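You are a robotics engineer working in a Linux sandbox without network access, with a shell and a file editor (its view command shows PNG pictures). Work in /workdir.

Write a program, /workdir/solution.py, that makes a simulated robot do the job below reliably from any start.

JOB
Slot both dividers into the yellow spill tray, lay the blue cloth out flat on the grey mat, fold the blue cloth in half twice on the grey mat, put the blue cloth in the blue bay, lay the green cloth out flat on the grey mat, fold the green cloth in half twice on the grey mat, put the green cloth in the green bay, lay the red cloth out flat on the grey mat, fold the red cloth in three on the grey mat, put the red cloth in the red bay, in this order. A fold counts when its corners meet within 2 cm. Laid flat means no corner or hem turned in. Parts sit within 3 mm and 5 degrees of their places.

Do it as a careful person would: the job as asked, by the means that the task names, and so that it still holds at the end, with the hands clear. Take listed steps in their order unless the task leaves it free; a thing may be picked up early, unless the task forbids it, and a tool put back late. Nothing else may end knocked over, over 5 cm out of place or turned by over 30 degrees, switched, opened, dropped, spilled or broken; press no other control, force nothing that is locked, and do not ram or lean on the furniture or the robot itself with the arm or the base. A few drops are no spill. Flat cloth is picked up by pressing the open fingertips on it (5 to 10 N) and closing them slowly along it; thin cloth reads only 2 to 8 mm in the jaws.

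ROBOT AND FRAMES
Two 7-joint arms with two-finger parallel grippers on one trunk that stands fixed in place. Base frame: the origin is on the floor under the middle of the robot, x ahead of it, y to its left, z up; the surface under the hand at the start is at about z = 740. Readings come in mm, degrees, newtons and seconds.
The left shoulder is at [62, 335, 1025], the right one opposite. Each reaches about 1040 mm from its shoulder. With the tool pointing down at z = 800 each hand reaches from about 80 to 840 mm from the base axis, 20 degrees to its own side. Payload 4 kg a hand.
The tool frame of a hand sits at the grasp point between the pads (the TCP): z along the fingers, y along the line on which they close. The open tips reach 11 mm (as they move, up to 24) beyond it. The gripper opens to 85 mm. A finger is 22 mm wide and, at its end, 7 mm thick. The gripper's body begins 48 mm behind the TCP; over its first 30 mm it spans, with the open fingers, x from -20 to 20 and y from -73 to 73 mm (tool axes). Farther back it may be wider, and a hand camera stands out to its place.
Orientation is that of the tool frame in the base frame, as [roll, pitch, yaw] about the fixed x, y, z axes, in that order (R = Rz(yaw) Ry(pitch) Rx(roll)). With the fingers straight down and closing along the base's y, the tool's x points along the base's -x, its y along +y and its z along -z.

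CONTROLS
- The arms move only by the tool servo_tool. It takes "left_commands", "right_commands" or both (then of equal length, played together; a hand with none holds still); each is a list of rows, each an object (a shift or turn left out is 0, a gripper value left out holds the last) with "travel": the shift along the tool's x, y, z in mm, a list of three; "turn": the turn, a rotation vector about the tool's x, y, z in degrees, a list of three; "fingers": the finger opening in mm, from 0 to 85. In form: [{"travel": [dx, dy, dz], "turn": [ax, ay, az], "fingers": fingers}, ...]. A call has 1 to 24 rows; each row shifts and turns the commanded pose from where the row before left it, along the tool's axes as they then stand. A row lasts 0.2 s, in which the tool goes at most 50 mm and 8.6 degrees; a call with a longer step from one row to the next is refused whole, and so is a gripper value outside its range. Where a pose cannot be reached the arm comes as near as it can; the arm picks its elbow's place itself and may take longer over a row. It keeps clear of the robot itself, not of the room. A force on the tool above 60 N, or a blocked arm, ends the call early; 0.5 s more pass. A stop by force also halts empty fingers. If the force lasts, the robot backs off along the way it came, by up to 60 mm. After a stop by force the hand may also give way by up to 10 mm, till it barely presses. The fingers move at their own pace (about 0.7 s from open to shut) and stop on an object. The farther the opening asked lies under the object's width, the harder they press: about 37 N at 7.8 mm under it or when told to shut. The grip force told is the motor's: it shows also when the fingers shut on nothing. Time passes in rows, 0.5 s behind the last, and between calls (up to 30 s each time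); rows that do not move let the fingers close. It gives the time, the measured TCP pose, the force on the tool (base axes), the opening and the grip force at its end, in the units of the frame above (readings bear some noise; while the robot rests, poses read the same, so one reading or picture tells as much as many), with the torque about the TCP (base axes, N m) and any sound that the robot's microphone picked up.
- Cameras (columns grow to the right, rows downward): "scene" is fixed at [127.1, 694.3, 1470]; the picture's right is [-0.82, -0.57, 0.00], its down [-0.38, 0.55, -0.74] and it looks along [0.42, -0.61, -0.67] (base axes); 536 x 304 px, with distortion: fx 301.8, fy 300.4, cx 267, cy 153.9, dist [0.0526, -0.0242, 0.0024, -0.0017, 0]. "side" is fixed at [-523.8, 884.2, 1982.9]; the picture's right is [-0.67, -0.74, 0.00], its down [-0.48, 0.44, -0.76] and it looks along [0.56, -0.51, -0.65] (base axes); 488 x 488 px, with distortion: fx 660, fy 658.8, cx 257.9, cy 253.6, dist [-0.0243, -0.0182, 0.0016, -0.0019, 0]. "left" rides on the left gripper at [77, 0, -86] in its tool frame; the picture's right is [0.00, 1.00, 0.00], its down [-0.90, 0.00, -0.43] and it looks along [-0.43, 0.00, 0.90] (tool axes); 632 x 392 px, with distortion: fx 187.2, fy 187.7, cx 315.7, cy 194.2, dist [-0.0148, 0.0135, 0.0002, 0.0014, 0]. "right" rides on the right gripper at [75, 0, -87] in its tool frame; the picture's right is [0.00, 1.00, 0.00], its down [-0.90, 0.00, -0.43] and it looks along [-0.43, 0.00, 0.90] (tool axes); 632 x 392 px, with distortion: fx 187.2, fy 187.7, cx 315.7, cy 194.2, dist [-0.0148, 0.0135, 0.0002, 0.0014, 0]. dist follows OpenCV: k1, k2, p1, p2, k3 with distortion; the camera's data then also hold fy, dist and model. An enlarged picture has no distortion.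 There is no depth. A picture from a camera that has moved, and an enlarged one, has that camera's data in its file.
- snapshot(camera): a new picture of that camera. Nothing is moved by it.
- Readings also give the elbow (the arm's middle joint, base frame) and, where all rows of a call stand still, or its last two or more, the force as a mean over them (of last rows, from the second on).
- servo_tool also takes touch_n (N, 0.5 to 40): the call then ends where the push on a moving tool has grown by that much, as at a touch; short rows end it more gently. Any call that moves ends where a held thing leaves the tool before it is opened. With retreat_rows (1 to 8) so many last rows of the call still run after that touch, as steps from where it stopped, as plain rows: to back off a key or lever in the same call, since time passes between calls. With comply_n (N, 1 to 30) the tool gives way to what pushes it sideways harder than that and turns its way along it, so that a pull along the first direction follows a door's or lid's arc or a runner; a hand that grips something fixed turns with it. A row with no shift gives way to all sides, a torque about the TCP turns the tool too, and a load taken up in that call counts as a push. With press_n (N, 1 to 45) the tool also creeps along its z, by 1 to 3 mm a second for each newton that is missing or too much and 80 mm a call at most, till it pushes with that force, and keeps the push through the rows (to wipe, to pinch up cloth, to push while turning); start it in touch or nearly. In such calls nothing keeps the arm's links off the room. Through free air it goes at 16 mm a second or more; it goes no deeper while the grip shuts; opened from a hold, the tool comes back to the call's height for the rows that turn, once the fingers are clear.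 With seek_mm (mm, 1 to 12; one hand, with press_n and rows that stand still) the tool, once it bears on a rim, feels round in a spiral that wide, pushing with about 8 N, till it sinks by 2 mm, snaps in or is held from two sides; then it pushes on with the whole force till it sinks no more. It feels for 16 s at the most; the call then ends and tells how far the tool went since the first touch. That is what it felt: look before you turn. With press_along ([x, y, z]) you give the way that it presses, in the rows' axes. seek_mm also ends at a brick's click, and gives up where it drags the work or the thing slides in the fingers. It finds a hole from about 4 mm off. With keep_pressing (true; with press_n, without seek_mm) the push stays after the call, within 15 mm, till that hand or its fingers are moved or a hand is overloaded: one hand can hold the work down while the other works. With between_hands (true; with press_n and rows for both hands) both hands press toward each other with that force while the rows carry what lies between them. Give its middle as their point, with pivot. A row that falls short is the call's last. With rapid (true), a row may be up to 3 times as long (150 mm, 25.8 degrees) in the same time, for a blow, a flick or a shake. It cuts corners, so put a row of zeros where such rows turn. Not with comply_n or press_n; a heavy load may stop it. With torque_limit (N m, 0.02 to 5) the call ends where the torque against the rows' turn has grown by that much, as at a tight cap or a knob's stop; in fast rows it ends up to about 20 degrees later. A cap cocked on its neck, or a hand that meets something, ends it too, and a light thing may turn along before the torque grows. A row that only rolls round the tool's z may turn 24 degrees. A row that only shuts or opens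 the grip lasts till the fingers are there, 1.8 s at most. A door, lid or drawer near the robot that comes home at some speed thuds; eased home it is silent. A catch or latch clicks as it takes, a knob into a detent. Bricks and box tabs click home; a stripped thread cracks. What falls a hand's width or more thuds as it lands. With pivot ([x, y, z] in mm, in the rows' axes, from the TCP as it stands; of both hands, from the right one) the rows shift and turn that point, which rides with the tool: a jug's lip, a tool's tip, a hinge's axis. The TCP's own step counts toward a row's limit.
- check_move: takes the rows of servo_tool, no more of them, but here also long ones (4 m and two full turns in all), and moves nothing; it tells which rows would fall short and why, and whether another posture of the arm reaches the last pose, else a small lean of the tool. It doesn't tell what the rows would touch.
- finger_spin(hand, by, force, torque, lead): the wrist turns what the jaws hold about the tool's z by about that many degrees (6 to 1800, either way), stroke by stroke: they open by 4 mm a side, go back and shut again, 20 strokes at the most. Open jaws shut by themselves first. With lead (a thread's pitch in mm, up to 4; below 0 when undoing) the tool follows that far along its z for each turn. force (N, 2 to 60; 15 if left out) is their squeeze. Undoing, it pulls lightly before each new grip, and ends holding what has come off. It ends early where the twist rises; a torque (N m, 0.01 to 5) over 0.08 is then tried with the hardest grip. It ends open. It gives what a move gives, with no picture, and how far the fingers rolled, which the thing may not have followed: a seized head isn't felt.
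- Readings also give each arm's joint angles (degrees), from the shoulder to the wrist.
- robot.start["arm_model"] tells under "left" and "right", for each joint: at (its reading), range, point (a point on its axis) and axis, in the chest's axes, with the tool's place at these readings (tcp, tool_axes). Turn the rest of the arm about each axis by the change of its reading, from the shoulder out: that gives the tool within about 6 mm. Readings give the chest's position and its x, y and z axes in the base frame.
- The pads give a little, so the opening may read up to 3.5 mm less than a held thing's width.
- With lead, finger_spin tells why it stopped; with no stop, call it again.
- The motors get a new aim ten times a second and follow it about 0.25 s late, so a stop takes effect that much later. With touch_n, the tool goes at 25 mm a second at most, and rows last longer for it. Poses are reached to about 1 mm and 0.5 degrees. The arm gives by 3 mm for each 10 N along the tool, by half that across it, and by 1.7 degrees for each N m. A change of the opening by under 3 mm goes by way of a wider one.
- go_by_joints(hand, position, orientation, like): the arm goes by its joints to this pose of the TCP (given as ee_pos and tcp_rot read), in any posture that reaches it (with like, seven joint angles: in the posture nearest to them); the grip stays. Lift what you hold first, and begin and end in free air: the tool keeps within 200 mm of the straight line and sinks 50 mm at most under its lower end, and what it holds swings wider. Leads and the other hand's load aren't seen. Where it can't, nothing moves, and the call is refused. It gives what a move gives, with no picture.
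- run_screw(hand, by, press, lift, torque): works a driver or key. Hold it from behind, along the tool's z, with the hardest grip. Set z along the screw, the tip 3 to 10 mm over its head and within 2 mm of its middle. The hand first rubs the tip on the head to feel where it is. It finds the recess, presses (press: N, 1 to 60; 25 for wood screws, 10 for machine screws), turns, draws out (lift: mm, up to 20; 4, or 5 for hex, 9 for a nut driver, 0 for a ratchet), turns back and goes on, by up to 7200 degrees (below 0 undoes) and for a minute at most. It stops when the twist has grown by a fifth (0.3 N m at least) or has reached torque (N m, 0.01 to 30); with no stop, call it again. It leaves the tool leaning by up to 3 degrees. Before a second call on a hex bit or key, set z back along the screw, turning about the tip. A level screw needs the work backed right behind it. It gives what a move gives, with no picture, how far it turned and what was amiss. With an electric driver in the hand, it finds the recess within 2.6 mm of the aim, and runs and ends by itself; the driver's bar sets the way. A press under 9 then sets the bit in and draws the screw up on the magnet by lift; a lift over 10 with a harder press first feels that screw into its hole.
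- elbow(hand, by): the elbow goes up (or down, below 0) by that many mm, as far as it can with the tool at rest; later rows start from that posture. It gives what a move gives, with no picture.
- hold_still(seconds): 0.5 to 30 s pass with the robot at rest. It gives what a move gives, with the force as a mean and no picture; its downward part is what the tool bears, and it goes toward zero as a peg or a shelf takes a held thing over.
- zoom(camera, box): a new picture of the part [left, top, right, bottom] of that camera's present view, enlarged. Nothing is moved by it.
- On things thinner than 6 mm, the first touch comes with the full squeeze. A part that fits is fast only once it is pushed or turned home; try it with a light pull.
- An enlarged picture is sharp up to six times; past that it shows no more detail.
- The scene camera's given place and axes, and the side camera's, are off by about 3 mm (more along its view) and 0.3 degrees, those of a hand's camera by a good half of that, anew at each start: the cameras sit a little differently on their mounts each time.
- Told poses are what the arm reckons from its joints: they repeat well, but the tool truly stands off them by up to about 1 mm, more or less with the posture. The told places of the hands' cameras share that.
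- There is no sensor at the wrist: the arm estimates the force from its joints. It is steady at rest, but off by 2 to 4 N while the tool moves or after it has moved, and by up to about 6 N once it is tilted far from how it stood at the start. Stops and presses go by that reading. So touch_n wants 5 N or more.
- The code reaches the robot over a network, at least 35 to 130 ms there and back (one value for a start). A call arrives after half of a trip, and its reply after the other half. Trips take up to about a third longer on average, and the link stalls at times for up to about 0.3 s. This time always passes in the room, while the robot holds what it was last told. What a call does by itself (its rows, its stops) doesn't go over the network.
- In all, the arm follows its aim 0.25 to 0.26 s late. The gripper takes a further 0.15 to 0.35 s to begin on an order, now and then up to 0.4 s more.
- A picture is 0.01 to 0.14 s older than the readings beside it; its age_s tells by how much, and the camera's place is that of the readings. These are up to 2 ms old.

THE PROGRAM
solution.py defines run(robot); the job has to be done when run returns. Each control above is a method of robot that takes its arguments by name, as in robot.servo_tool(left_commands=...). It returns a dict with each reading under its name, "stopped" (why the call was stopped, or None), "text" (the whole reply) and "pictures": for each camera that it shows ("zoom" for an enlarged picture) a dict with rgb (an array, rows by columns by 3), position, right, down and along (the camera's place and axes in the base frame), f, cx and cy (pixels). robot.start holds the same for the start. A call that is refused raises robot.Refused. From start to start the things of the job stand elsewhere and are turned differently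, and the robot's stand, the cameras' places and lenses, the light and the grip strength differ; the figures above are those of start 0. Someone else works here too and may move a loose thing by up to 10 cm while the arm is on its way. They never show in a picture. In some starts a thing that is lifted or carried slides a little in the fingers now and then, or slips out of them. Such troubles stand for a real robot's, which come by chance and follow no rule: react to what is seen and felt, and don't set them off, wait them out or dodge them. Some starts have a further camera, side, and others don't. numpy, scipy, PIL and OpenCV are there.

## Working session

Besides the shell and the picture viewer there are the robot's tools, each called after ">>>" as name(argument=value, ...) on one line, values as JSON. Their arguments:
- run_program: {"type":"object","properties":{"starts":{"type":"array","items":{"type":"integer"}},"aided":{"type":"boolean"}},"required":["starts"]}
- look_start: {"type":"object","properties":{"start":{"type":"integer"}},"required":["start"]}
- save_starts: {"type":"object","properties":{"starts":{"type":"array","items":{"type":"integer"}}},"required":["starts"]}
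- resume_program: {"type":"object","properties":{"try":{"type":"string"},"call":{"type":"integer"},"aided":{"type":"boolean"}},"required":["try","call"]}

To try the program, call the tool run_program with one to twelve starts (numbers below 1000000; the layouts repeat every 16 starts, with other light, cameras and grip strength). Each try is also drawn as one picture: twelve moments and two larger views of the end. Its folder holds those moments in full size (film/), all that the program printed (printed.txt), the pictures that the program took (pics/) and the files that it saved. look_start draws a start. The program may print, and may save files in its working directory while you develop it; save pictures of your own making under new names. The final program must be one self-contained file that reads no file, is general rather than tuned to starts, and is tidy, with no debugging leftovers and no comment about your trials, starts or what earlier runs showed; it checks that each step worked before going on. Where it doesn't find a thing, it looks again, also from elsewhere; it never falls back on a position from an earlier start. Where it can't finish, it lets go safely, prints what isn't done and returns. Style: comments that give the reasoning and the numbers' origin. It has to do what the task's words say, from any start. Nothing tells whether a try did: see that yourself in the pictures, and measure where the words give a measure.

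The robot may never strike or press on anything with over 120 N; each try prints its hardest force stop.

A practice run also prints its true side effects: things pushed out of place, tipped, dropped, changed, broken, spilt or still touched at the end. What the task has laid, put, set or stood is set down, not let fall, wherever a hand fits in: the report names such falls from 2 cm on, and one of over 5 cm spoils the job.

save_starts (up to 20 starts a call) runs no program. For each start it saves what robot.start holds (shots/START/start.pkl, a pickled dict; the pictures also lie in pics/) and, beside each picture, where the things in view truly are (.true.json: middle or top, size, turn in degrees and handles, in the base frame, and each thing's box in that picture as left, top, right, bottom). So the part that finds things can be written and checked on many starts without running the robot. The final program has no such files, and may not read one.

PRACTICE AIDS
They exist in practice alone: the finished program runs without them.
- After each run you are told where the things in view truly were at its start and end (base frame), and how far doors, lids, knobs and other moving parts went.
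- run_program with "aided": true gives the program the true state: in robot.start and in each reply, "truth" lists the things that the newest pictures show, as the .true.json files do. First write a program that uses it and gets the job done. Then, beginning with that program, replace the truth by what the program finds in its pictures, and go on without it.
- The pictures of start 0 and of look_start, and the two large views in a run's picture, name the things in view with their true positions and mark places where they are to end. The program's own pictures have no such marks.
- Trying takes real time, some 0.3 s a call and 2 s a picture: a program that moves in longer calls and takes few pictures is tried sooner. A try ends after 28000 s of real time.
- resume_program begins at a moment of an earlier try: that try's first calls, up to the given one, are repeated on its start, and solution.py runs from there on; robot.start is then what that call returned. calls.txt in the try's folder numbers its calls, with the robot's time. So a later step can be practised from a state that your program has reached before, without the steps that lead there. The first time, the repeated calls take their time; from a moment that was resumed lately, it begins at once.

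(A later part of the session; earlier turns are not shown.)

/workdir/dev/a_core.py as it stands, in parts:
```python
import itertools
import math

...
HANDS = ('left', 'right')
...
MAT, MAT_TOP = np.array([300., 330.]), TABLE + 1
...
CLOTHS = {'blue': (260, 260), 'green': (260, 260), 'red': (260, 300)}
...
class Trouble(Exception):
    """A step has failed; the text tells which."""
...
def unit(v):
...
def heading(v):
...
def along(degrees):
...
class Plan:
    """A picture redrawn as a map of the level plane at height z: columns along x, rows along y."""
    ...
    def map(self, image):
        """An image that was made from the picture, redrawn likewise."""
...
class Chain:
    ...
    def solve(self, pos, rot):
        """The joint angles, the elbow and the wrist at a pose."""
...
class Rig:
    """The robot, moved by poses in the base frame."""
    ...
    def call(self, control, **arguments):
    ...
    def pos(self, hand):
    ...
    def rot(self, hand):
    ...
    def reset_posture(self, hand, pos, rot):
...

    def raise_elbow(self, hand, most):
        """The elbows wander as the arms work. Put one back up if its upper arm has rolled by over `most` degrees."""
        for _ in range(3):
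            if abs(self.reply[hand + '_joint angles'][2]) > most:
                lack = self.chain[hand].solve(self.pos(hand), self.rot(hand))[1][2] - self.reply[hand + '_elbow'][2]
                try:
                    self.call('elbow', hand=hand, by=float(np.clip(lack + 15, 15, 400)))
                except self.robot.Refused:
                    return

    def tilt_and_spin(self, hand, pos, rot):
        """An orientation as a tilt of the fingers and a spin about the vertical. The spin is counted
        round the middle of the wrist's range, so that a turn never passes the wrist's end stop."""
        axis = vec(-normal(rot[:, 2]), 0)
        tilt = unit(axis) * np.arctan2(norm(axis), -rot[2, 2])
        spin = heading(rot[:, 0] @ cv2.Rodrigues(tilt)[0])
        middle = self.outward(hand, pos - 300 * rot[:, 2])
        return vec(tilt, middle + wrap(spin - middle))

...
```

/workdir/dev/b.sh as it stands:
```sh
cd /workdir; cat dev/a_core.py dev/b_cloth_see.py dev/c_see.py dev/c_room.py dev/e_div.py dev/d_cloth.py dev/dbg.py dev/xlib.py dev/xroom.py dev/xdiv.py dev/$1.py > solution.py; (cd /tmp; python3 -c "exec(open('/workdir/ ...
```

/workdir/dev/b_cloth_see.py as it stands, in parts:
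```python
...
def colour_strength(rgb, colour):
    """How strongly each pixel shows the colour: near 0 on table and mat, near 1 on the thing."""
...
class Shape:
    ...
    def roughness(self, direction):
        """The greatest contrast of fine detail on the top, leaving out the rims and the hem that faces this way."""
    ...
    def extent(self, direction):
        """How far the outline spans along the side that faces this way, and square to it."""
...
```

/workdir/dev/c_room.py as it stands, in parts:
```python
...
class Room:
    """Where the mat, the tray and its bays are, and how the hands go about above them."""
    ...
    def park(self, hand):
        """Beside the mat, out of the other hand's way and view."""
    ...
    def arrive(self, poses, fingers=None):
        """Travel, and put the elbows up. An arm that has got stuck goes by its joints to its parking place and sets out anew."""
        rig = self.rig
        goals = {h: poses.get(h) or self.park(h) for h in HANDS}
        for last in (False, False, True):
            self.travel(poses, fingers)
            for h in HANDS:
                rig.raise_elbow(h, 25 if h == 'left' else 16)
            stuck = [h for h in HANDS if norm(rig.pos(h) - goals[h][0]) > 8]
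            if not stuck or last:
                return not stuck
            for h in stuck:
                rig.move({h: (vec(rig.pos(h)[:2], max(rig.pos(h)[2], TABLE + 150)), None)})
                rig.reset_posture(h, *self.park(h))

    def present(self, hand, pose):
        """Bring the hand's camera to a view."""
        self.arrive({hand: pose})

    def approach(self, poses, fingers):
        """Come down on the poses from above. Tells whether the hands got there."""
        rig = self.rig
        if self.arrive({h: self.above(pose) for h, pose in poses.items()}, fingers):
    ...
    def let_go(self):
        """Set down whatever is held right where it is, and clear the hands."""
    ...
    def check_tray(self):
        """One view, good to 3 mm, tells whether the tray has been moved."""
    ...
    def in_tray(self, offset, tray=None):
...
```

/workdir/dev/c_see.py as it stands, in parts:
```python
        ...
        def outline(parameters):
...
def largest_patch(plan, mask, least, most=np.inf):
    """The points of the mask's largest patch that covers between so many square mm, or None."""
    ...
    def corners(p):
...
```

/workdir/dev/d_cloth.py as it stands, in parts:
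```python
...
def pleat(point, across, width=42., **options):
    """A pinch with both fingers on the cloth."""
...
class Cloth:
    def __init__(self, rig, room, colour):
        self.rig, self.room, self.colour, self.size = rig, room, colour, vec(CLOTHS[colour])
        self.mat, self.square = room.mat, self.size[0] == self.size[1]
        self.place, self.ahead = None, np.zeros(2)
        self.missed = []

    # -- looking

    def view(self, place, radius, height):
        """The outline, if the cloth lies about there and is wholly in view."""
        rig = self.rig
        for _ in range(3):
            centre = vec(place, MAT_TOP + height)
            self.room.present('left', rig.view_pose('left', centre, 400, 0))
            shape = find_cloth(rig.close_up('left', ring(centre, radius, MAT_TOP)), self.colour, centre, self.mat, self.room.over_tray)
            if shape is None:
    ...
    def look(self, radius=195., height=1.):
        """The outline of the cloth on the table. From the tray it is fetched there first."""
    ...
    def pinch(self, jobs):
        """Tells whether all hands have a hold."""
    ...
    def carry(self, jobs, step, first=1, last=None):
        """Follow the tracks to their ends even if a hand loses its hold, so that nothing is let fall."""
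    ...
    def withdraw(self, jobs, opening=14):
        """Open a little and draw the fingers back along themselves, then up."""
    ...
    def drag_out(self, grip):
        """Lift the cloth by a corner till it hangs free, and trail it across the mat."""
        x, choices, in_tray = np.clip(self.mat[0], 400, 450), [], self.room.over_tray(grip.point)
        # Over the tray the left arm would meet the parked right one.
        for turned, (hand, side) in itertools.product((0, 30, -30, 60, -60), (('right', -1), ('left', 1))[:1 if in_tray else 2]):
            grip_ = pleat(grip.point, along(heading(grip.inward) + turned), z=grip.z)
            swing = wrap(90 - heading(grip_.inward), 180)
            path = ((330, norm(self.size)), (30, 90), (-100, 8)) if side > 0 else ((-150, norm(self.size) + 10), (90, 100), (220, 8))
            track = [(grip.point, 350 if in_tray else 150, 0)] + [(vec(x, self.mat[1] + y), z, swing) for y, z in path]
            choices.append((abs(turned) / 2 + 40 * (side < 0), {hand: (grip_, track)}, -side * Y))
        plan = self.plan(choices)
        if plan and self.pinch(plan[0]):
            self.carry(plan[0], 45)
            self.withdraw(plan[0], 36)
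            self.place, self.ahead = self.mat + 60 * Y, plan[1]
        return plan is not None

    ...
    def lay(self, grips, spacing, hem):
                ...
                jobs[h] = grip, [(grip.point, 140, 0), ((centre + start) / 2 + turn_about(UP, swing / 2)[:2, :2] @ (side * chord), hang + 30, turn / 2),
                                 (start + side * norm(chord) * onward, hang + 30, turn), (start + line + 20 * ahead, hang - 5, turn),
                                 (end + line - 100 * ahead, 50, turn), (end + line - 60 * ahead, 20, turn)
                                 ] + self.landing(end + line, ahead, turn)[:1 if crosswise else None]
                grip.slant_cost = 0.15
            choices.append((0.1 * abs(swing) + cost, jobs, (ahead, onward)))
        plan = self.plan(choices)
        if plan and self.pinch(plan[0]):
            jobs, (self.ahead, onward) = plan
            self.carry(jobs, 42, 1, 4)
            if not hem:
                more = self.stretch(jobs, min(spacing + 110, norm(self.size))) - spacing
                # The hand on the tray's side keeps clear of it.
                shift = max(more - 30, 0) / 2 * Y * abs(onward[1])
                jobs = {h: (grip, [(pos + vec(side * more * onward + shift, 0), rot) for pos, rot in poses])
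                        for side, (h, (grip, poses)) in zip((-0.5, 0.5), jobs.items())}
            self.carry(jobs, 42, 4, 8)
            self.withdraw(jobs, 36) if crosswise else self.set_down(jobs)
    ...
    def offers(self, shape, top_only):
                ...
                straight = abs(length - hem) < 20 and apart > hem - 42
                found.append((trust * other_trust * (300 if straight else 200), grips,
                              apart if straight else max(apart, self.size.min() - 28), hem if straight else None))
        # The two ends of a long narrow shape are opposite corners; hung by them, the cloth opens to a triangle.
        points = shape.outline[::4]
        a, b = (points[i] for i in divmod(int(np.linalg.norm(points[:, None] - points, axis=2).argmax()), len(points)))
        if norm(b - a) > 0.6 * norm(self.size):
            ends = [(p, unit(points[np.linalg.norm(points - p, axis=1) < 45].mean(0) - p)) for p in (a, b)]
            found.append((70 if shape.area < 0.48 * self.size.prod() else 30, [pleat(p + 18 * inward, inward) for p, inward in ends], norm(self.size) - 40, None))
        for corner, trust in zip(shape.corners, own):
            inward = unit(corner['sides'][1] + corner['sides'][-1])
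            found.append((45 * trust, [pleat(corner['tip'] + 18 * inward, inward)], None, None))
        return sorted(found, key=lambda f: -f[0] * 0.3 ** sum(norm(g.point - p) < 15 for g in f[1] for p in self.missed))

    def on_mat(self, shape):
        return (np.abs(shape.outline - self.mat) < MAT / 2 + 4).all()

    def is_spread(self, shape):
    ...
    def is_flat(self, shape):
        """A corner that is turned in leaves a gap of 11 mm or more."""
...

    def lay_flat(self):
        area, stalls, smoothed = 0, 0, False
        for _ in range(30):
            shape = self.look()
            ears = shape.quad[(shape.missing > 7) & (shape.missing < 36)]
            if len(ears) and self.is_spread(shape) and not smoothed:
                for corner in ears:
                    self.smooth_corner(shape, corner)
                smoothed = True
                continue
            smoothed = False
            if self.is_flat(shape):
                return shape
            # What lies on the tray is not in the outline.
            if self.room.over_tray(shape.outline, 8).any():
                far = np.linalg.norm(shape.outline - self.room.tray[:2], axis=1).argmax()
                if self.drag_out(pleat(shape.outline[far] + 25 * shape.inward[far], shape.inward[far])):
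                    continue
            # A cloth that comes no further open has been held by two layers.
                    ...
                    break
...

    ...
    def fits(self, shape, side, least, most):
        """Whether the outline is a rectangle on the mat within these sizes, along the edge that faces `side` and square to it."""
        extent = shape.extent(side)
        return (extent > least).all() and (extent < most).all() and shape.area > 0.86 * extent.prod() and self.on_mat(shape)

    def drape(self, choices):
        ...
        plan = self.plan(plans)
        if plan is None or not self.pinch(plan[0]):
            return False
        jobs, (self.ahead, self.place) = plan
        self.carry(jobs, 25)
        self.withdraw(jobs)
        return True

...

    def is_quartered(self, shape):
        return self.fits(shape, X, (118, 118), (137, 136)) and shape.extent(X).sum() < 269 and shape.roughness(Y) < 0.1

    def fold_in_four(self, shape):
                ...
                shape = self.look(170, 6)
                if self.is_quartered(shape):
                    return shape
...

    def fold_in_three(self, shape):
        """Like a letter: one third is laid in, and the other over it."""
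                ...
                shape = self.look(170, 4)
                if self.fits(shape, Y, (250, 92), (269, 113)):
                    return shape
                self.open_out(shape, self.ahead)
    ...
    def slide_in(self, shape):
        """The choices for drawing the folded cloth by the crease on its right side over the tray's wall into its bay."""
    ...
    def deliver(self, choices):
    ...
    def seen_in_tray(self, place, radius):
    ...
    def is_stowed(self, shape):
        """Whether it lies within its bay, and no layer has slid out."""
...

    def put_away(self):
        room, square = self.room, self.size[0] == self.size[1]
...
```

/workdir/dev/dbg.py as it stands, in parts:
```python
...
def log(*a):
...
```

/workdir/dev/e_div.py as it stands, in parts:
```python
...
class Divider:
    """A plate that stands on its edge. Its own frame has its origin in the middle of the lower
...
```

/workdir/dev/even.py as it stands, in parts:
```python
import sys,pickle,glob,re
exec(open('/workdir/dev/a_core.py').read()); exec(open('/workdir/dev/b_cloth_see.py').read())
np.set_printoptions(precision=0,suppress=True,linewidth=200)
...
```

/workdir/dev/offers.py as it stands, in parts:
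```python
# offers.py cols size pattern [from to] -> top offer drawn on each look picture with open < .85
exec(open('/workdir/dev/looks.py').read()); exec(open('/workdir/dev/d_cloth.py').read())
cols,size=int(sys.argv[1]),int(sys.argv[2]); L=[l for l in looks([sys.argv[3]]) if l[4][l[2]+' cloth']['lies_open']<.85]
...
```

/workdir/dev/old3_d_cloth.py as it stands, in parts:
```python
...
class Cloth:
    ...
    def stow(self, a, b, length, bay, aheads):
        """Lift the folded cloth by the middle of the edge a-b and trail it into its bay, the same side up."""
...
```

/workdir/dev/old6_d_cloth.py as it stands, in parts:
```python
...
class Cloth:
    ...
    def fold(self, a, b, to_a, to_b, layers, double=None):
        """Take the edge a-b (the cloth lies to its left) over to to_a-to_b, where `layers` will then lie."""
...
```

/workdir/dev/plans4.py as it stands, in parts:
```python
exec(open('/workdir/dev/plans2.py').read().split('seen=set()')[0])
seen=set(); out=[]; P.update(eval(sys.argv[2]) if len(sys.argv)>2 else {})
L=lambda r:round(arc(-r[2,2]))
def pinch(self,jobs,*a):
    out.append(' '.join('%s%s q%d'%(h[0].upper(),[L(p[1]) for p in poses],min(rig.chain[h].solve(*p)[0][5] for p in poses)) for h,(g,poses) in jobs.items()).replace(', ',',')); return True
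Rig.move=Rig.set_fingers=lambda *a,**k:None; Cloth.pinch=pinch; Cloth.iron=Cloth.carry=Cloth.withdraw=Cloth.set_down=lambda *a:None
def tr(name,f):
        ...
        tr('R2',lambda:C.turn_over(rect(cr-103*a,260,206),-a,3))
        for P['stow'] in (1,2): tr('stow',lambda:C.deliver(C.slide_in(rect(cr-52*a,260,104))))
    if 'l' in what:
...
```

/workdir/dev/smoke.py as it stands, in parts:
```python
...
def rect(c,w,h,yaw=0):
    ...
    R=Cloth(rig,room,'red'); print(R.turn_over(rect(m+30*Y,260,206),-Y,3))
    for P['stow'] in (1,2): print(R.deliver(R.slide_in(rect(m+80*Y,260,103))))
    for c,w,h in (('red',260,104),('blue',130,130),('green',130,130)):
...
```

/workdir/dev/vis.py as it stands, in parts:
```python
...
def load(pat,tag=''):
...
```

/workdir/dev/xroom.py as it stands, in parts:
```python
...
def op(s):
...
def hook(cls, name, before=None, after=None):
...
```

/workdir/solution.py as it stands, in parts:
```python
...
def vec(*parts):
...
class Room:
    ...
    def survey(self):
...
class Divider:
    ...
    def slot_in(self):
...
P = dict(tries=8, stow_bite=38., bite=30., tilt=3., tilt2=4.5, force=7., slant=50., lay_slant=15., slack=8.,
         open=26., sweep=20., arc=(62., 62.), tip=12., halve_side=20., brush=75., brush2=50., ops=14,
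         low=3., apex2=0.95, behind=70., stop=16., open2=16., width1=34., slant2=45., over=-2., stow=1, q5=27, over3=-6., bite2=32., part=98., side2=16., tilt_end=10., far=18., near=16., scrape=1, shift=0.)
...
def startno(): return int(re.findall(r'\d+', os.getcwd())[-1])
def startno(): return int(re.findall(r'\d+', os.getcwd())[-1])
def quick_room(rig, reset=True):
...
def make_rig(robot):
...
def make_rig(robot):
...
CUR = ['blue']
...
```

```bash
cd /workdir; ls -l --time-style=full-iso runs/05[12]*/log.txt; tail -qn1 runs/05[12]*/log.txt | cut -c1-40; python3 dev/f3.py runs/048*
```

```text
-rw-r--r-- 1 agent agent 1366 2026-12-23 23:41:02.292608349 +0000 runs/051_start1/log.txt
-rw-r--r-- 1 agent agent 1348 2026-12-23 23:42:06.529077665 +0000 runs/052_start2/log.txt
  28 #9 t=32.9 {'hand': 'right', 'by': 1
  32 #9 t=32.5 {'hand': 'right', 'by': 1
12 pre  -1, -1, 1   1,  1, 4 pg 1,3 | end  -1, -1, 1   5, -2, 3 /   5, 10, 9   4, 14, 1 d17 ('T', '[133.3 132.6] 0.95 0.034') | bay  -1,  4, 4   1, -4, 5 /  -3,  7,14  -4,  9, 6 d15
12 pre   2,  4, 2  -2, -4,20 pg 3,7 | end   2,  4, 1   3,  7, 5 /   0, 19,10   9, 14, 7 d15 ('F', '[133.4 134.3] 0.94 0.036')
13 pre  -1,  2, 1   1, -2, 2 pg 1,0 | end  -1,  2, 1   2, -3, 2 / -30,-10,41  -1,  9,14 d35 ('F', '[129.5 132. ] 0.93 0.101') | bay   0,  4, 4   0, -4, 5 / -19,  1,35  -4,  6,18 d20
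14 pre   1, -2, 7  -1,  2,17 pg -4,2 | end   2, -1, 4   7, -1, 6 /   0, 16, 4   0, 18, 1 d20 ('T', '[132.7 131.5] 0.95 0.036') | bay   0,  1, 7   0, -1, 8 / -10, 10, 8  -7, 16, 5 d18
14 pre   4,  0, 1  -4,  0,20 pg -3,0 | end   4,  1, 1   8,  1, 4 /   6,  8, 5   6, 11, 2 d10 ('T', '[125.7 133.4] 0.95 0.079') | bay  -1,  0, 4   1,  0, 6 /   5,  1, 9   2,  6, 7 d8
15 pre   0,  3, 1   0, -3, 3 pg -1,1 | end   0,  3, 1   8, -8, 3 /  -2,  2, 6   0, 17, 5 d27 ('T', '[137.7 129.8] 0.92 0.028') | bay  -1,  5, 4   1, -5, 5 / -11,  4,12  -4, 19,13 d25
16 pre   1,  0, 3  -1,  0,12 pg -1,7 | end   1,  0, 1   6,  0, 4 /   7,  8,12   6, 11,11 d12 ('T', '[131.7 131.6] 0.96 0.026') | bay   0, -2, 5   0,  2, 6 /   1,  4,12  -4, 10,19 d13
16 pre   1,  1, 1  -1, -1,16 pg -10,5 | end   1,  1, 1   4,  3, 6 /  -1, 14,10 -11,  6, 8 d16 ('T', '[131.7 132.9] 0.97 0.034') | bay   0, -3, 4   0,  3, 9 /  -5, 16,15 -11,  2,11 d19
17 pre  -1, -1, 1   1,  1, 5 pg 2,3 | end   0, -2, 1  12,-10, 3 /   0,  9,10   1, 18, 7 d30 ('F', '[139.9 137.9] 0.92 0.039') | bay  -8, 11, 4   8,-11, 5 /   0,  1,16  -1, 15,14 d28
18 pre  -3, -3, 9   3,  3,11 pg 0,2 | end   2,  3, 4   9,  4, 7 / -112,-61,14  -7, 18,10 d138 ('F', '[136.1 132.8] 0.9 0.159') | bay  -3,  0, 7   3,  0, 9 / -124,-52,16 -15, 21,18 d137
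19 pre  -1, -1, 1   1,  1, 8 pg 0,2 | end  -1, -1, 1   3, -1, 4 /  -2, 38, 9   4, 27, 0 d39 ('F', '[143.1 129.7] 0.94 0.032') | bay  -2,  2, 4   2, -2, 6 /   2, 16,14   3, 23, 5 d25
20 pre  -3,  1, 1   3, -1, 5 pg 16,-5 | end  -3,  2, 1   2,  0, 2 /   4,  8, 8  12,  5, 6 d15 ('F', '[131.8 139. ] 0.92 0.03') | bay  -3,  3, 4   3, -3, 4 /   8,  3,10  14, -2, 8 d18
21 pre  -1, -1, 1   1,  1, 3 pg 0,3 | end  -1, -1, 1   5, -1, 3 /   5, 18,10   5, 24, 6 d25 ('F', '[137.2 130.6] 0.95 0.029') | bay  -2,  0, 4   2,  0, 5 /   4, 21,11   6, 24, 9 d26
22 pre   1,  1, 1  -1, -1, 6 pg 6,6 | end   1,  1, 1   4, -5, 7 /  -6,  1,18  -1, 11, 1 d16 ('T', '[131.1 131.9] 0.95 0.04') | bay  -2,  7, 4   2, -7,10 /  -5, -9,21  -1,  5, 5 d16
23 pre  -1, -2, 1   1,  2, 3 pg 1,2 | end  -1, -2, 1   5, -2, 3 /   5,  7, 9   1, 12,12 d14 ('T', '[133.2 132.6] 0.96 0.029') | bay  -2, -1, 4   2,  1, 6 /   0,  5,13  -3, 11,17 d12
```

```bash
cd /workdir; python3 - <<'E'
def sub(f, a, b):
    s = open(f).read(); assert s.count(a) == 1, (f, a, s.count(a))
    open(f, 'w').write(s.replace(a, b))
A, R, D = 'dev/a_core.py', 'dev/c_room.py', 'dev/d_cloth.py'
s = open(A).read(); i = s.index('    def raise_elbow'); j = s.index('    def tilt_and_spin')
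open(A, 'w').write(s[:i] + '''    def elbow_roll(self, hand):
        """How far the elbow has wandered from straight up, in degrees."""
        return abs(self.reply[hand + '_joint angles'][2])

    def raise_elbow(self, hand):
        for _ in range(3):
            before = self.elbow_roll(hand)
            if before < 20:
                return
            lack = self.chain[hand].solve(self.pos(hand), self.rot(hand))[1][2] - self.reply[hand + '_elbow'][2]
            with contextlib.suppress(self.robot.Refused):
                self.call('elbow', hand=hand, by=float(np.clip(lack + 20, 20, 400)))
            if self.elbow_roll(hand) > before - 5:
                return

''' + s[j:])
sub(A, "import itertools\n", "import contextlib\nimport itertools\n")
sub(R, "rig.raise_elbow(h, 25 if h == 'left' else 16)", "rig.raise_elbow(h)")
sub(R, '''        self.arrive({hand: pose})
''', '''        self.arrive({hand: pose})
        for h in HANDS:
            if self.rig.elbow_roll(h) > 20:
                self.rig.reset_posture(h, *(pose if h == hand else self.park(h)))
''')
sub(D, '''    def on_mat(self, shape):
        return (np.abs(shape.outline - self.mat) < MAT / 2 + 4).all()
''', '''    def on_mat(self, shape, margin=4):
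        return (np.abs(shape.outline - self.mat) < MAT / 2 + margin).all()
''')
sub(D, "extent.prod() and self.on_mat(shape)", "extent.prod() and self.on_mat(shape, 10)")
sub(D, '''            found.append((70 if shape.area < 0.48 * self.size.prod() else 30, ''', '''            found.append((70 if shape.area < 0.48 * self.size.prod() and not self.crosswise else 30, ''')
sub(D, '''            jobs, (self.ahead, onward) = plan
''', '''            jobs, (self.ahead, onward), self.crosswise = *plan, crosswise
''')
sub(D, "            self.place, self.ahead = self.mat + 60 * Y, plan[1]", "            self.place, self.ahead, self.crosswise = self.mat + 60 * Y, plan[1], False")
sub(D, '''        self.place, self.ahead = None, np.zeros(2)
        self.missed = []
''', '''        self.place = None  # Where it is thought to lie.
        self.ahead, self.crosswise = np.zeros(2), False  # The way it was last trailed, and whether by opposite corners.
        self.missed = []  # Where pinches have failed since it last moved.
''')
sub(D, '''    def lay_flat(self):
        area, stalls, smoothed = 0, 0, False
        for _ in range(30):
            shape = self.look()
''', '''    def put_aside(self):
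        """Draw the cloth off the mat, and away from the tray and the robot."""
        self.place = self.mat + 60 * (X + Y)
        shape = self.look()
        away = unit(np.maximum(unit(shape.centre - self.mat), 0.25))
        point = shape.outline[(shape.outline @ away).argmax()]
        point = point + 30 * unit(shape.centre - point)
        plan = self.plan([(turn / 9 - far / 10, {'left': (pleat(point, along(heading(away) + turn)), [
            (point, 120, 0), (self.mat + far * away, 120, 0), (self.mat + far * away, 20, 0)])}, None)
            for turn in (0, 45, 90, 135) for far in (350, 400, 450)])
        if plan and self.pinch(plan[0]):
            self.carry(plan[0], 40)
            self.withdraw(plan[0], 36)

    def intruder(self, shape):
        """The colour of another cloth that has got onto the mat, or None."""
        plan = Plan(shape.plan.pic, self.mat - MAT / 2 + 12, self.mat + MAT / 2 - 12, MAT_TOP, 2.)
        for colour in CLOTHS.keys() - {self.colour}:
            if largest_patch(plan, plan.map(colour_strength(plan.pic['rgb'], colour)) > 0.5, 600) is not None:
                return colour
        return None

    def lay_flat(self, anew):
        """Look and lay, over and over, till it lies flat on the mat. With `anew`, it is laid once at the least."""
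        area, stalls, smoothed = 0, 0, False
        for count in range(30):
            shape = self.look()
            other = self.intruder(shape)
            if other:
                Cloth(self.rig, self.room, other).put_aside()
                continue
''')
sub(D, "            if self.is_flat(shape):\n", "            if self.is_flat(shape) and (count or not anew):\n")
sub(D, '''    def is_quartered(self, shape):
        return self.fits(shape, X, (118, 118), (137, 136)) and shape.extent(X).sum() < 269 and shape.roughness(Y) < 0.1
''', '''    def is_folded(self, shape):
        """A hem that misses its place by 20 mm, either way, makes the packet some 10 mm larger than it should be."""
        if not self.square:
            return self.fits(shape, Y, (250, 92), (269, 113))
        return self.fits(shape, X, (118, 118), (137, 136)) and shape.extent(X).sum() < 269 and shape.roughness(Y) < 0.1
''')
sub(D, "if self.is_quartered(shape):", "if self.is_folded(shape):")
sub(D, "if self.fits(shape, Y, (250, 92), (269, 113)):\n                    return shape", "if self.is_folded(shape):\n                    return shape")
sub(D, '''        if plan is None or not self.pinch(plan[0]):
            return False
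        jobs, (self.ahead, self.place) = plan
''', '''        if plan is None or not self.pinch(plan[0]):
            self.balks += 1
            return False
        jobs, (self.ahead, self.place), self.balks = *plan, 0
''')
sub(D, "        self.missed = []  # Where", "        self.balks = 0  # How often in a row it could not be taken up for the first fold.\n        self.missed = []  # Where")
s = open(D).read()
open(D, 'w').write(s[:s.index('    def put_away')] + '''    def stow(self, shape):
        """Tells whether the folded cloth has got into its bay and is still well folded."""
        room = self.room
        for _ in range(4):
            room.check_tray()
            if self.deliver(self.slide_in(shape)):
                self.place = room.in_tray(room.labels[self.colour])
                shape = self.seen_in_tray(self.place, 130 if self.square else 170)
                return shape is not None and self.is_stowed(shape)
            shape = self.look(170, 5)
            if not self.is_folded(shape):
                break
        return False

    def put_away(self):
        """Whatever step fails, the cloth is laid out flat again."""
        for _ in range(12):
            shape = self.lay_flat(self.balks > 1)
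            shape = self.fold_in_four(shape) if self.square else self.fold_in_three(shape)
            if shape and self.stow(shape):
                return
        raise Trouble('the %s cloth is not folded and put away' % self.colour)
''')
E
sed -i 's/^hook(Cloth, .is_quartered./hook(Cloth, '"'is_folded'"'/' dev/xroom.py
cat >> dev/xroom.py <<'E'
hook(Cloth, 'put_aside', before=lambda s: op('aside ' + s.colour))
hook(Room, 'approach', after=lambda s, r, *a: r or log('!! UNREACHED'))
E
cat > dev/z_run.py <<'E'


# ---------------------------------------------------------------- the job

def run(robot):
    rig = Rig(robot)
    room = Room(rig)
    dividers = [Divider(rig, room, 'long divider', 338, (0, -16), 0, 23, 2), Divider(rig, room, 'short divider', 163, (0, 68.5), -90, 0, 0)]
    steps = [('finding the tray and the mat', room.survey)]
    steps += [('slotting the %s in' % divider.name, divider.slot_in) for divider in dividers]
    steps += [('laying out, folding and stowing the %s cloth' % colour, Cloth(rig, room, colour).put_away) for colour in CLOTHS]
    for done, (_, step) in enumerate(steps):
        try:
            step()
        except (Trouble, robot.Refused) as trouble:
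            print('Stopped: %s. Not done: %s.' % (trouble, '; '.join(name for name, _ in steps[done:])))
            break
    room.let_go()
E
grep -n "self.mat" dev/d_cloth.py | head -3; sed -n 1,60p dev/c_see.py; cat dev/plans2.py | head -20
```

```text
53:        self.mat, self.square = room.mat, self.size[0] == self.size[1]
67:            shape = find_cloth(rig.close_up('left', ring(centre, radius, MAT_TOP)), self.colour, centre, self.mat, self.room.over_tray)
81:                spots = room.search(lambda pic: spot_cloth(pic, self.colour, room.over_tray), self.mat + vec(150, 230))


# ---------------------------------------------------------------- seeing rigid things

def box(size):
    """The corners of a box about the middle of its base."""
    return np.array(list(itertools.product((-0.5, 0.5), (-0.5, 0.5), (0, 1)))) * size


def block(place, size, foot):
    """The corners of an upright box at (x, y, heading)."""
    return vec(place[:2], foot) + box(size) @ turn_about(UP, place[2]).T


def darkness(pic):
    return -np.log(pic['rgb'].max(-1).astype(np.float32) + 15)


def fit_outline(pic, image, solid, guess, reaches=(10, 4, 2), contrast=0.2):
    """Fit the silhouette of a convex solid to the places where the image falls off most steeply,
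    sought within the reaches (mm). solid(parameters) gives its corners. Returns the parameters and
    the share of the outline that the picture bears out."""
    image = cv2.GaussianBlur(image.astype(np.float32), (0, 0), 0.6)
    scale = pic['f'] / ((solid(guess).mean(0) - pic['position']) @ pic['along'])
    for reach in np.maximum(scale * vec(reaches), 2):
        uv = project(pic, solid(guess))
        hull = cv2.convexHull(uv.astype(np.float32), returnPoints=False)[:, 0]
        spots = [(i, j, t) for i, j in zip(hull, np.roll(hull, -1))
                 for t in np.linspace(0.1, 0.9, int(np.clip(norm(uv[i] - uv[j]) / 5, 6, 50)))]
        first, second, share = (np.array(column) for column in zip(*spots))

        def outline(parameters):
            corners = solid(parameters)
            return project(pic, corners[first] + share[:, None] * (corners[second] - corners[first]))

        out = np.array([-normal(unit(run)) for run in uv[second] - uv[first]])
        steps = np.arange(-reach - 1.5, reach + 1.6, 0.125)
        grid = (outline(guess)[:, None] + steps[:, None] * out[:, None]).astype(np.float32)
        profiles = cv2.remap(image, grid[..., 0], grid[..., 1], cv2.INTER_CUBIC, borderMode=cv2.BORDER_REPLICATE)
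        falls = profiles[:, :-24] - profiles[:, 24:]
        found = outline(guess) + steps[12 + falls.argmax(1)][:, None] * out
        sharp = (falls.max(1) > contrast) & ((found > 1) & (found < vec(image.shape[::-1]) - 2)).all(1)
        if sharp.sum() < 12:
            return guess, 0.
        # The slight pull toward the guess settles what the picture leaves open.
        fit = optimize.least_squares(lambda p, guess=guess: vec(((outline(p) - found) * out).sum(1)[sharp], 0.05 * (p - guess)),
                                     guess, loss='cauchy', f_scale=reach / 4)
        guess = fit.x
    return guess, np.sum(np.abs(fit.fun[:sharp.sum()]) < max(1.2 * scale, 1)) / len(sharp)


def table_plan(pic, z, cell):
    """As much as the picture shows of what lies within the arms' reach."""
    coarse = Plan(pic, (100, -700), (1100, 750), z, 20.)
    return Plan(pic, coarse.xy[coarse.seen].min(0) - 40, coarse.xy[coarse.seen].max(0) + 40, z, cell)


def largest_patch(plan, mask, least, most=np.inf):
    """The points of the mask's largest patch that covers between so many square mm, or None."""
    labels = ndimage.label(mask & plan.seen)[0]
import pickle,sys,time
src=''.join(open('/workdir/dev/%s.py'%n).read() for n in 'a_core b_cloth_see c_see c_room e_div d_cloth'.split())
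exec(src); np.set_printoptions(precision=0,suppress=True,linewidth=200)
import json,glob
class R: pass
def rect(c,w,h,yaw=0):
    s=Shape.__new__(Shape); Rm=turn_about(UP,yaw)[:2,:2]
    s.quad=c+np.array([[-w,-h],[w,-h],[w,h],[-w,h]])/2@Rm.T; s.outline=resample(s.quad,1.); s.area=w*h; return s
seen=set()
for n in range(16):
    r=R(); r.start=pickle.load(open('/workdir/shots/%d/start.pkl'%n,'rb')); rig=Rig(r)
    T={t['name']:t for f in glob.glob('/workdir/shots/%d/pics/*.true.json'%n) for t in json.load(open(f))['things']}
    room=Room(rig); room.mat=vec(T['grey mat']['top'][:2]); room.tray=vec(room.mat+(30,-350),0)
    if tuple(room.mat) in seen: continue
    seen.add(tuple(room.mat))
    room.labels={'blue':vec(-85,67),'green':vec(85,67),'red':vec(0,-83)}
    out=[]
    def pinch(self,jobs,*a):
        L=lambda r:round(arc(-r[2,2]))
        out.append(' '.join('%s%s'%(h[0].upper(),[L(p[1]) for p in poses]) for h,(g,poses) in jobs.items()).replace(', ',','))
```

```bash
cd /workdir; python3 - <<'E'
def sub(f, a, b):
    s = open(f).read(); assert s.count(a) == 1, (f, a, s.count(a))
    open(f, 'w').write(s.replace(a, b))
D = 'dev/d_cloth.py'
sub(D, "        self.mat, self.square = room.mat, self.size[0] == self.size[1]\n", "        self.square = self.size[0] == self.size[1]\n")
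sub(D, "    # -- looking\n", "    @property\n    def mat(self):\n        return self.room.mat\n\n    # -- looking\n")
sub(D, '''        """Draw the cloth off the mat, and away from the tray and the robot."""
        self.place = self.mat + 60 * (X + Y)
        shape = self.look()
''', '''        """Draw the cloth off the mat, and away from the tray and the robot. Tells whether it was moved."""
        shape = self.view(self.mat, 240, 1)
        if shape is None:
            return False
''')
sub(D, '''        if plan and self.pinch(plan[0]):
            self.carry(plan[0], 40)
            self.withdraw(plan[0], 36)
''', '''        if plan is None or not self.pinch(plan[0]):
            return False
        self.carry(plan[0], 40)
        self.withdraw(plan[0], 36)
        return True
''')
sub(D, '''            if other:
                Cloth(self.rig, self.room, other).put_aside()
                continue
''', '''            if other and Cloth(self.rig, self.room, other).put_aside():
                continue
''')
sub('dev/plans4.py', "P.update(eval(sys.argv[2]) if len(sys.argv)>2 else {})", "")
sub('dev/plans4.py', "for P['stow'] in (1,2): tr(", "tr(")
sub('dev/plans4.py', "'%s%s q%d'%(h[0].upper(),[L(p[1]) for p in poses],min(rig.chain[h].solve(*p)[0][5] for p in poses))", "'%s%s q%d r%d'%(h[0].upper(),[L(p[1]) for p in poses],min(rig.chain[h].solve(*p)[0][5] for p in poses),max(abs(rig.chain[h].solve(*p)[0][6]) for p in poses))")
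sub('dev/smoke.py', "for P['stow'] in (1,2): print(", "print(")
E
python3 dev/plans4.py 12sr
```

```text
[425.  60.] 0
   blue F1 R[0,0,0,0,0,5,6] q31 r144 L[0,0,0,0,0,8,4] q16 r70 
   blue F2 R[24,24,24,27,46,46,26,24,24,24,24,24,24,24] q18 r107 L[9,9,9,17,43,43,43,43,43,43,14,9,9,9] q20 r87 
   blue stow R[3,3,3,3,3,8,8,8] q27 r47 
   green F1 R[0,0,0,0,0,8,5] q29 r137 L[0,0,0,0,0,8,4] q22 r72 
   green F2 R[24,18,24,27,46,46,26,24,24,24,24,24,24,24] q16 r113 L[3,3,3,15,42,42,42,42,42,42,12,3,3,3] q39 r57 
   green stow R[3,3,3,3,3,3,3,3] q38 r42 
   R1 R[0,0,24,16,8,0,0,30,30] q36 r52 L[0,0,0,0,0,0,0,30,30] q18 r70 
   R2 L[9,9,9,17,43,43,14,9,9,9,9,9,9,9] q24 r68 R[3,3,3,15,42,42,42,42,42,42,12,3,3,3] q43 r46 
   stow L[9,9,9,9,18,18,18,18] q28 r114 R[4,4,4,4,4,4,4,4] q37 r33 
[475.  10.] 1
   blue F1 R[0,0,0,0,0,5,5] q31 r141 L[0,0,0,0,0,8,4] q19 r69 
   blue F2 R[24,24,24,27,46,46,26,24,24,24,24,24,24,24] q17 r106 L[3,3,3,15,42,42,42,42,42,42,12,3,3,3] q34 r65 
   blue stow R[9,9,9,9,9,9,9,9] q36 r37 
   green F1 R[0,0,0,0,0,8,5] q27 r135 L[0,0,0,0,0,8,4] q23 r70 
   green F2 R[9,9,9,16,37,36,13,9,9,9,9,9,9,9] q16 r137 L[9,9,9,17,43,43,43,43,43,43,14,9,9,9] q52 r45 
   green stow R[3,3,3,3,3,3,3,3] q44 r41 
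   R1 R[0,0,0,0,0,0,0,30,30] q28 r65 L[0,0,8,8,0,0,0,30,30] q46 r42 
   R2 R[3,3,3,15,36,36,12,3,3,3,3,3,3,3] q27 r139 L[3,3,3,15,42,42,42,42,42,42,12,3,3,3] q48 r44 
   stow L[16,16,16,16,22,30,30,30] q18 r108 R[4,4,4,4,4,4,4,4] q45 r37 
[475. -40.] 2
   blue F1 R[0,0,0,0,0,4,10] q32 r132 L[0,0,0,0,0,8,5] q21 r63 
   blue F2 R[5,5,5,14,40,40,10,5,5,5,5,5,5,5] q18 r158 L[16,16,16,22,44,44,44,44,44,44,20,16,16,16] q58 r41 
   blue stow R[9,9,9,9,9,9,9,9] q37 r33 
   green F1 R[0,0,0,0,0,4,10] q32 r132 L[0,0,0,0,0,8,5] q21 r63 
   green F2 R[5,5,5,14,40,40,10,5,5,5,5,5,5,5] q18 r158 L[16,16,16,22,44,44,44,44,44,44,20,16,16,16] q58 r41 
   green stow R[3,3,3,3,3,3,3,3] q34 r41 
   R1 R[0,0,16,8,0,0,0,30,30] q44 r44 L[8,8,8,8,8,8,8,31,31] q23 r70 
   R2 L[3,3,3,15,42,42,12,3,3,3,3,3,3,3] q24 r65 R[3,3,3,15,42,42,42,42,42,42,12,3,3,3] q49 r42 
   stow L[16,16,16,16,30,38,38,38] q36 r109 R[4,4,4,4,4,4,4,4] q41 r23 
[375. 110.] 4
   blue F1 R[0,0,0,0,0,8,6] q28 r57 L[0,0,0,0,0,3,3] q18 r126 
   blue F2 R[5,5,5,14,28,28,10,5,5,5,5,5,5,5] q25 r142 L[16,16,16,22,44,44,44,44,44,44,20,16,16,16] q56 r45 
   blue stow R[3,3,3,3,7,7,7,15] q27 r49 
   green F1 R[0,0,0,0,0,8,6] q30 r143 L[0,0,0,0,0,8,3] q17 r75 
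   green F2 R[24,24,24,27,43,43,26,24,24,24,24,24,24,24] q17 r105 L[3,3,3,15,42,42,42,42,42,42,12,3,3,3] q35 r62 
   green stow R[3,3,3,3,3,3,3,3] q32 r47 
   R1 R[0,0,24,24,8,0,0,30,30] q31 r57 L[8,8,8,8,8,8,8,31,31] q20 r67 
   R2 R[32,32,32,35,38,30,34,32,32,32,32,32,32,32] q24 r63 L[3,3,3,15,42,42,42,42,42,42,12,3,3,3] q31 r57 
   stow L[4,4,4,4,16,16,16,16] q27 r126 R[9,9,9,9,9,9,9,9] q43 r34 
[475.  60.] 7
   blue F1 R[0,0,0,0,0,5,6] q33 r142 L[0,0,0,0,0,8,4] q18 r70 
   blue F2 R[24,24,24,27,46,46,26,24,24,24,24,24,24,24] q17 r108 L[3,3,3,15,42,42,42,42,42,42,12,3,3,3] q34 r65 
   blue stow R[9,9,9,9,9,9,9,9] q37 r38 
   green F1 R[0,0,0,0,0,8,5] q29 r137 L[0,0,0,0,0,8,4] q22 r72 
   green F2 R[24,18,24,27,46,46,26,24,24,24,24,24,24,24] q16 r113 L[3,3,3,15,42,42,42,42,42,42,12,3,3,3] q39 r57 
   green stow R[3,3,3,3,3,3,3,3] q44 r42 
   R1 R[0,8,24,24,16,0,0,30,30] q42 r49 L[0,0,0,0,0,0,0,30,30] q23 r66 
   R2 L[3,3,3,15,42,42,12,3,3,3,3,3,3,3] q17 r68 R[9,9,9,17,43,43,43,43,43,43,14,9,9,9] q38 r52 
   stow L[16,16,16,16,22,22,22,22] q26 r108 R[4,4,4,4,4,4,4,4] q43 r30 
[425. 110.] 9
   blue F1 R[0,0,0,0,0,8,6] q28 r57 L[0,0,0,0,0,3,3] q19 r126 
   blue F2 R[5,5,5,14,28,28,10,5,5,5,5,5,5,5] q25 r142 L[16,16,16,22,44,44,44,44,44,44,20,16,16,16] q56 r45 
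   blue stow R[3,3,3,3,3,7,7,7] q29 r49 
   green F1 R[0,0,0,0,0,8,6] q32 r140 L[0,0,0,0,0,8,3] q20 r76 
   green F2 R[24,24,24,27,44,44,26,24,24,24,24,24,24,24] q16 r108 L[3,3,3,15,42,42,42,42,42,42,12,3,3,3] q38 r58 
   green stow R[3,3,3,3,3,3,3,3] q39 r45 
   R1 R[0,0,0,0,0,0,0,20,17] q34 r131 L[0,0,0,0,0,0,0,30,30] q45 r43 
   R2 R[9,9,9,17,20,20,14,9,9,9,9,9,9,9] q41 r136 L[3,3,3,15,42,42,42,42,42,42,12,3,3,3] q39 r54 
   stow L[4,4,4,4,16,16,16,16] q20 r143 R[9,9,9,9,9,9,9,9] q49 r43 
[425.  10.] 10
   blue F1 R[0,0,0,0,0,5,6] q30 r143 L[0,0,0,0,0,8,4] q17 r68 
   blue F2 R[24,24,24,27,46,46,26,24,24,24,24,24,24,24] q17 r105 L[3,3,3,15,42,42,42,42,42,42,12,3,3,3] q33 r68 
   blue stow R[3,3,7,3,8,8,8,8] q27 r45 
   green F1 R[0,0,0,0,0,8,5] q27 r135 L[0,0,0,0,0,8,4] q23 r70 
   green F2 R[9,9,9,16,37,36,13,9,9,9,9,9,9,9] q16 r137 L[9,9,9,17,43,43,43,43,43,43,14,9,9,9] q52 r45 
   green stow R[3,3,3,3,3,3,3,3] q38 r41 
   R1 R[8,8,8,8,8,8,8,31,31] q34 r67 L[8,8,6,6,8,8,8,31,31] q52 r42 
   R2 R[9,9,9,17,35,35,14,9,9,9,9,9,9,9] q33 r70 L[3,3,3,15,42,42,42,42,42,42,12,3,3,3] q42 r52 
   stow L[9,9,9,9,18,26,26,26] q20 r113 R[4,4,4,4,4,4,4,4] q39 r40 
[425. -40.] 11
   blue F1 R[0,0,0,0,0,4,10] q27 r132 L[0,0,0,0,0,8,5] q21 r63 
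   blue F2 R[5,5,5,14,40,40,10,5,5,5,5,5,5,5] q18 r158 L[16,16,16,22,44,44,44,44,44,44,20,16,16,16] q58 r41 
   blue stow R[3,3,7,8,8,9,9,9] q31 r41 
   green F1 R[0,0,0,0,0,4,10] q27 r132 L[0,0,0,0,0,8,5] q21 r63 
   green F2 R[5,5,5,14,40,40,10,5,5,5,5,5,5,5] q18 r158 L[16,16,16,22,44,44,44,44,44,44,20,16,16,16] q58 r41 
   green stow R[3,3,3,3,3,3,3,3] q34 r41 
   R1 R[0,0,8,8,0,0,0,30,30] q39 r46 L[0,0,0,0,0,0,0,30,30] q27 r70 
   R2 L[3,3,3,15,42,42,12,3,3,3,3,3,3,3] q19 r70 R[3,3,3,15,42,42,42,42,42,42,12,3,3,3] q43 r51 
   stow L[9,9,9,9,26,34,34,34] q37 r112 R[4,4,4,4,4,4,4,4] q35 r26 
```

```bash
cd /workdir; cat > dev/x31.py <<'E'
def run(robot):
    rig = make_rig(robot); CUR[0] = None; n = startno(); red = n in (52, 57, 48, 55, 50)
    if red:
        room = Room(rig)
        try:
            op('survey'); room.survey()
            for d in dividers(rig, room): d.slot_in()
            log('DIV DONE')
        except Trouble as e: log('DIV TROUBLE', e); print(e); return
    else: room = quick_room(rig)
    LIMIT[0] = 600
    for c in ('red', 'blue') if red else ('blue', 'green', 'red'):
        if rig.reply['time_s'] > 500: break
        op('begin ' + c); C = Cloth(rig, room, c); CUR[0] = c
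        try: C.put_away()
        except Trouble as e: log('!! TROUBLE', e); print(e); break
    room.let_go()
E
bash dev/b.sh x31; cat >> dev/smoke.py <<'E'
    room.let_go(); print(room.arrive({'left': room.park('left')}))
    C.view=lambda *a: rect(m+vec(150,100),120,120); print('aside',C.put_aside())
    pic=pickle.load(open(glob.glob('/workdir/runs/049_start45/p*.pkl')[-1],'rb'))['pic']; s=rect(m,10,10); s.plan=type('o',(),dict(pic=pic)); print(C.intruder(s))
E
python3 dev/smoke.py 2>&1 | tail -32; python3 - <<'E'
import pickle,glob,os
os.chdir('/tmp'); exec(open('/workdir/solution.py').read())
for run,col in (('049_start45','red'),('048_start12','blue'),('048_start18','blue'),('048_start23','blue')):
  out=[]
  for f in sorted(glob.glob('/workdir/runs/%s/p*.pkl'%run)):
    d=pickle.load(open(f,'rb')); T={t['name']:t for t in d['truth'] or []}
    if 'grey mat' not in T or not d['tag'].startswith(('lay','single','begin')): continue
    C=Cloth(None,type('r',(),dict(mat=vec(T['grey mat']['top'][:2]))),col); s=type('o',(),dict(plan=type('o',(),dict(pic=d['pic']))))
    out.append('%s:%s'%(d['tag'][:9],C.intruder(s)))
  print(run,*out)
E
```

```text
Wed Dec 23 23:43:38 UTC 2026
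blue True [425. 120.]
green True [425. 120.]
True
aside True
red
[475.  10.] True False
True
False
red True [475.  70.]
blue True [475.  70.]
green True [475.  70.]
True
aside True
red
[375. 110.] True False
True
False
red True [375. 170.]
blue True [375. 170.]
green True [375. 170.]
True
aside True
red
[425.  10.] True False
True
False
red True [425.  70.]
blue True [425.  70.]
green True [425.  70.]
True
aside True
red
049_start45 begin red:None begin red:None single:None lay199:blue lay188T:blue lay356:blue lay356:blue lay232T:blue lay218:blue lay232T:blue lay250W:blue lay222WT:blue lay243W:blue lay235:blue
048_start12 begin blu:None lay232:None begin gre:None single:None single:green lay229W:green lay327:green lay327:green lay186:green lay226W:green
048_start18 begin blu:None lay232:None begin gre:None single:green lay220:green lay227W:green lay229W:green lay229W:green
048_start23 begin blu:None lay232:None begin red:None lay232:red lay356:red lay202:red lay223W:red
```

```bash
cd /workdir; grep -n "gap" dev/fake.py
```

```text
21:                if 'fingers' in w: s.r[h+'_finger_gap']=max(w['fingers'],2)
```

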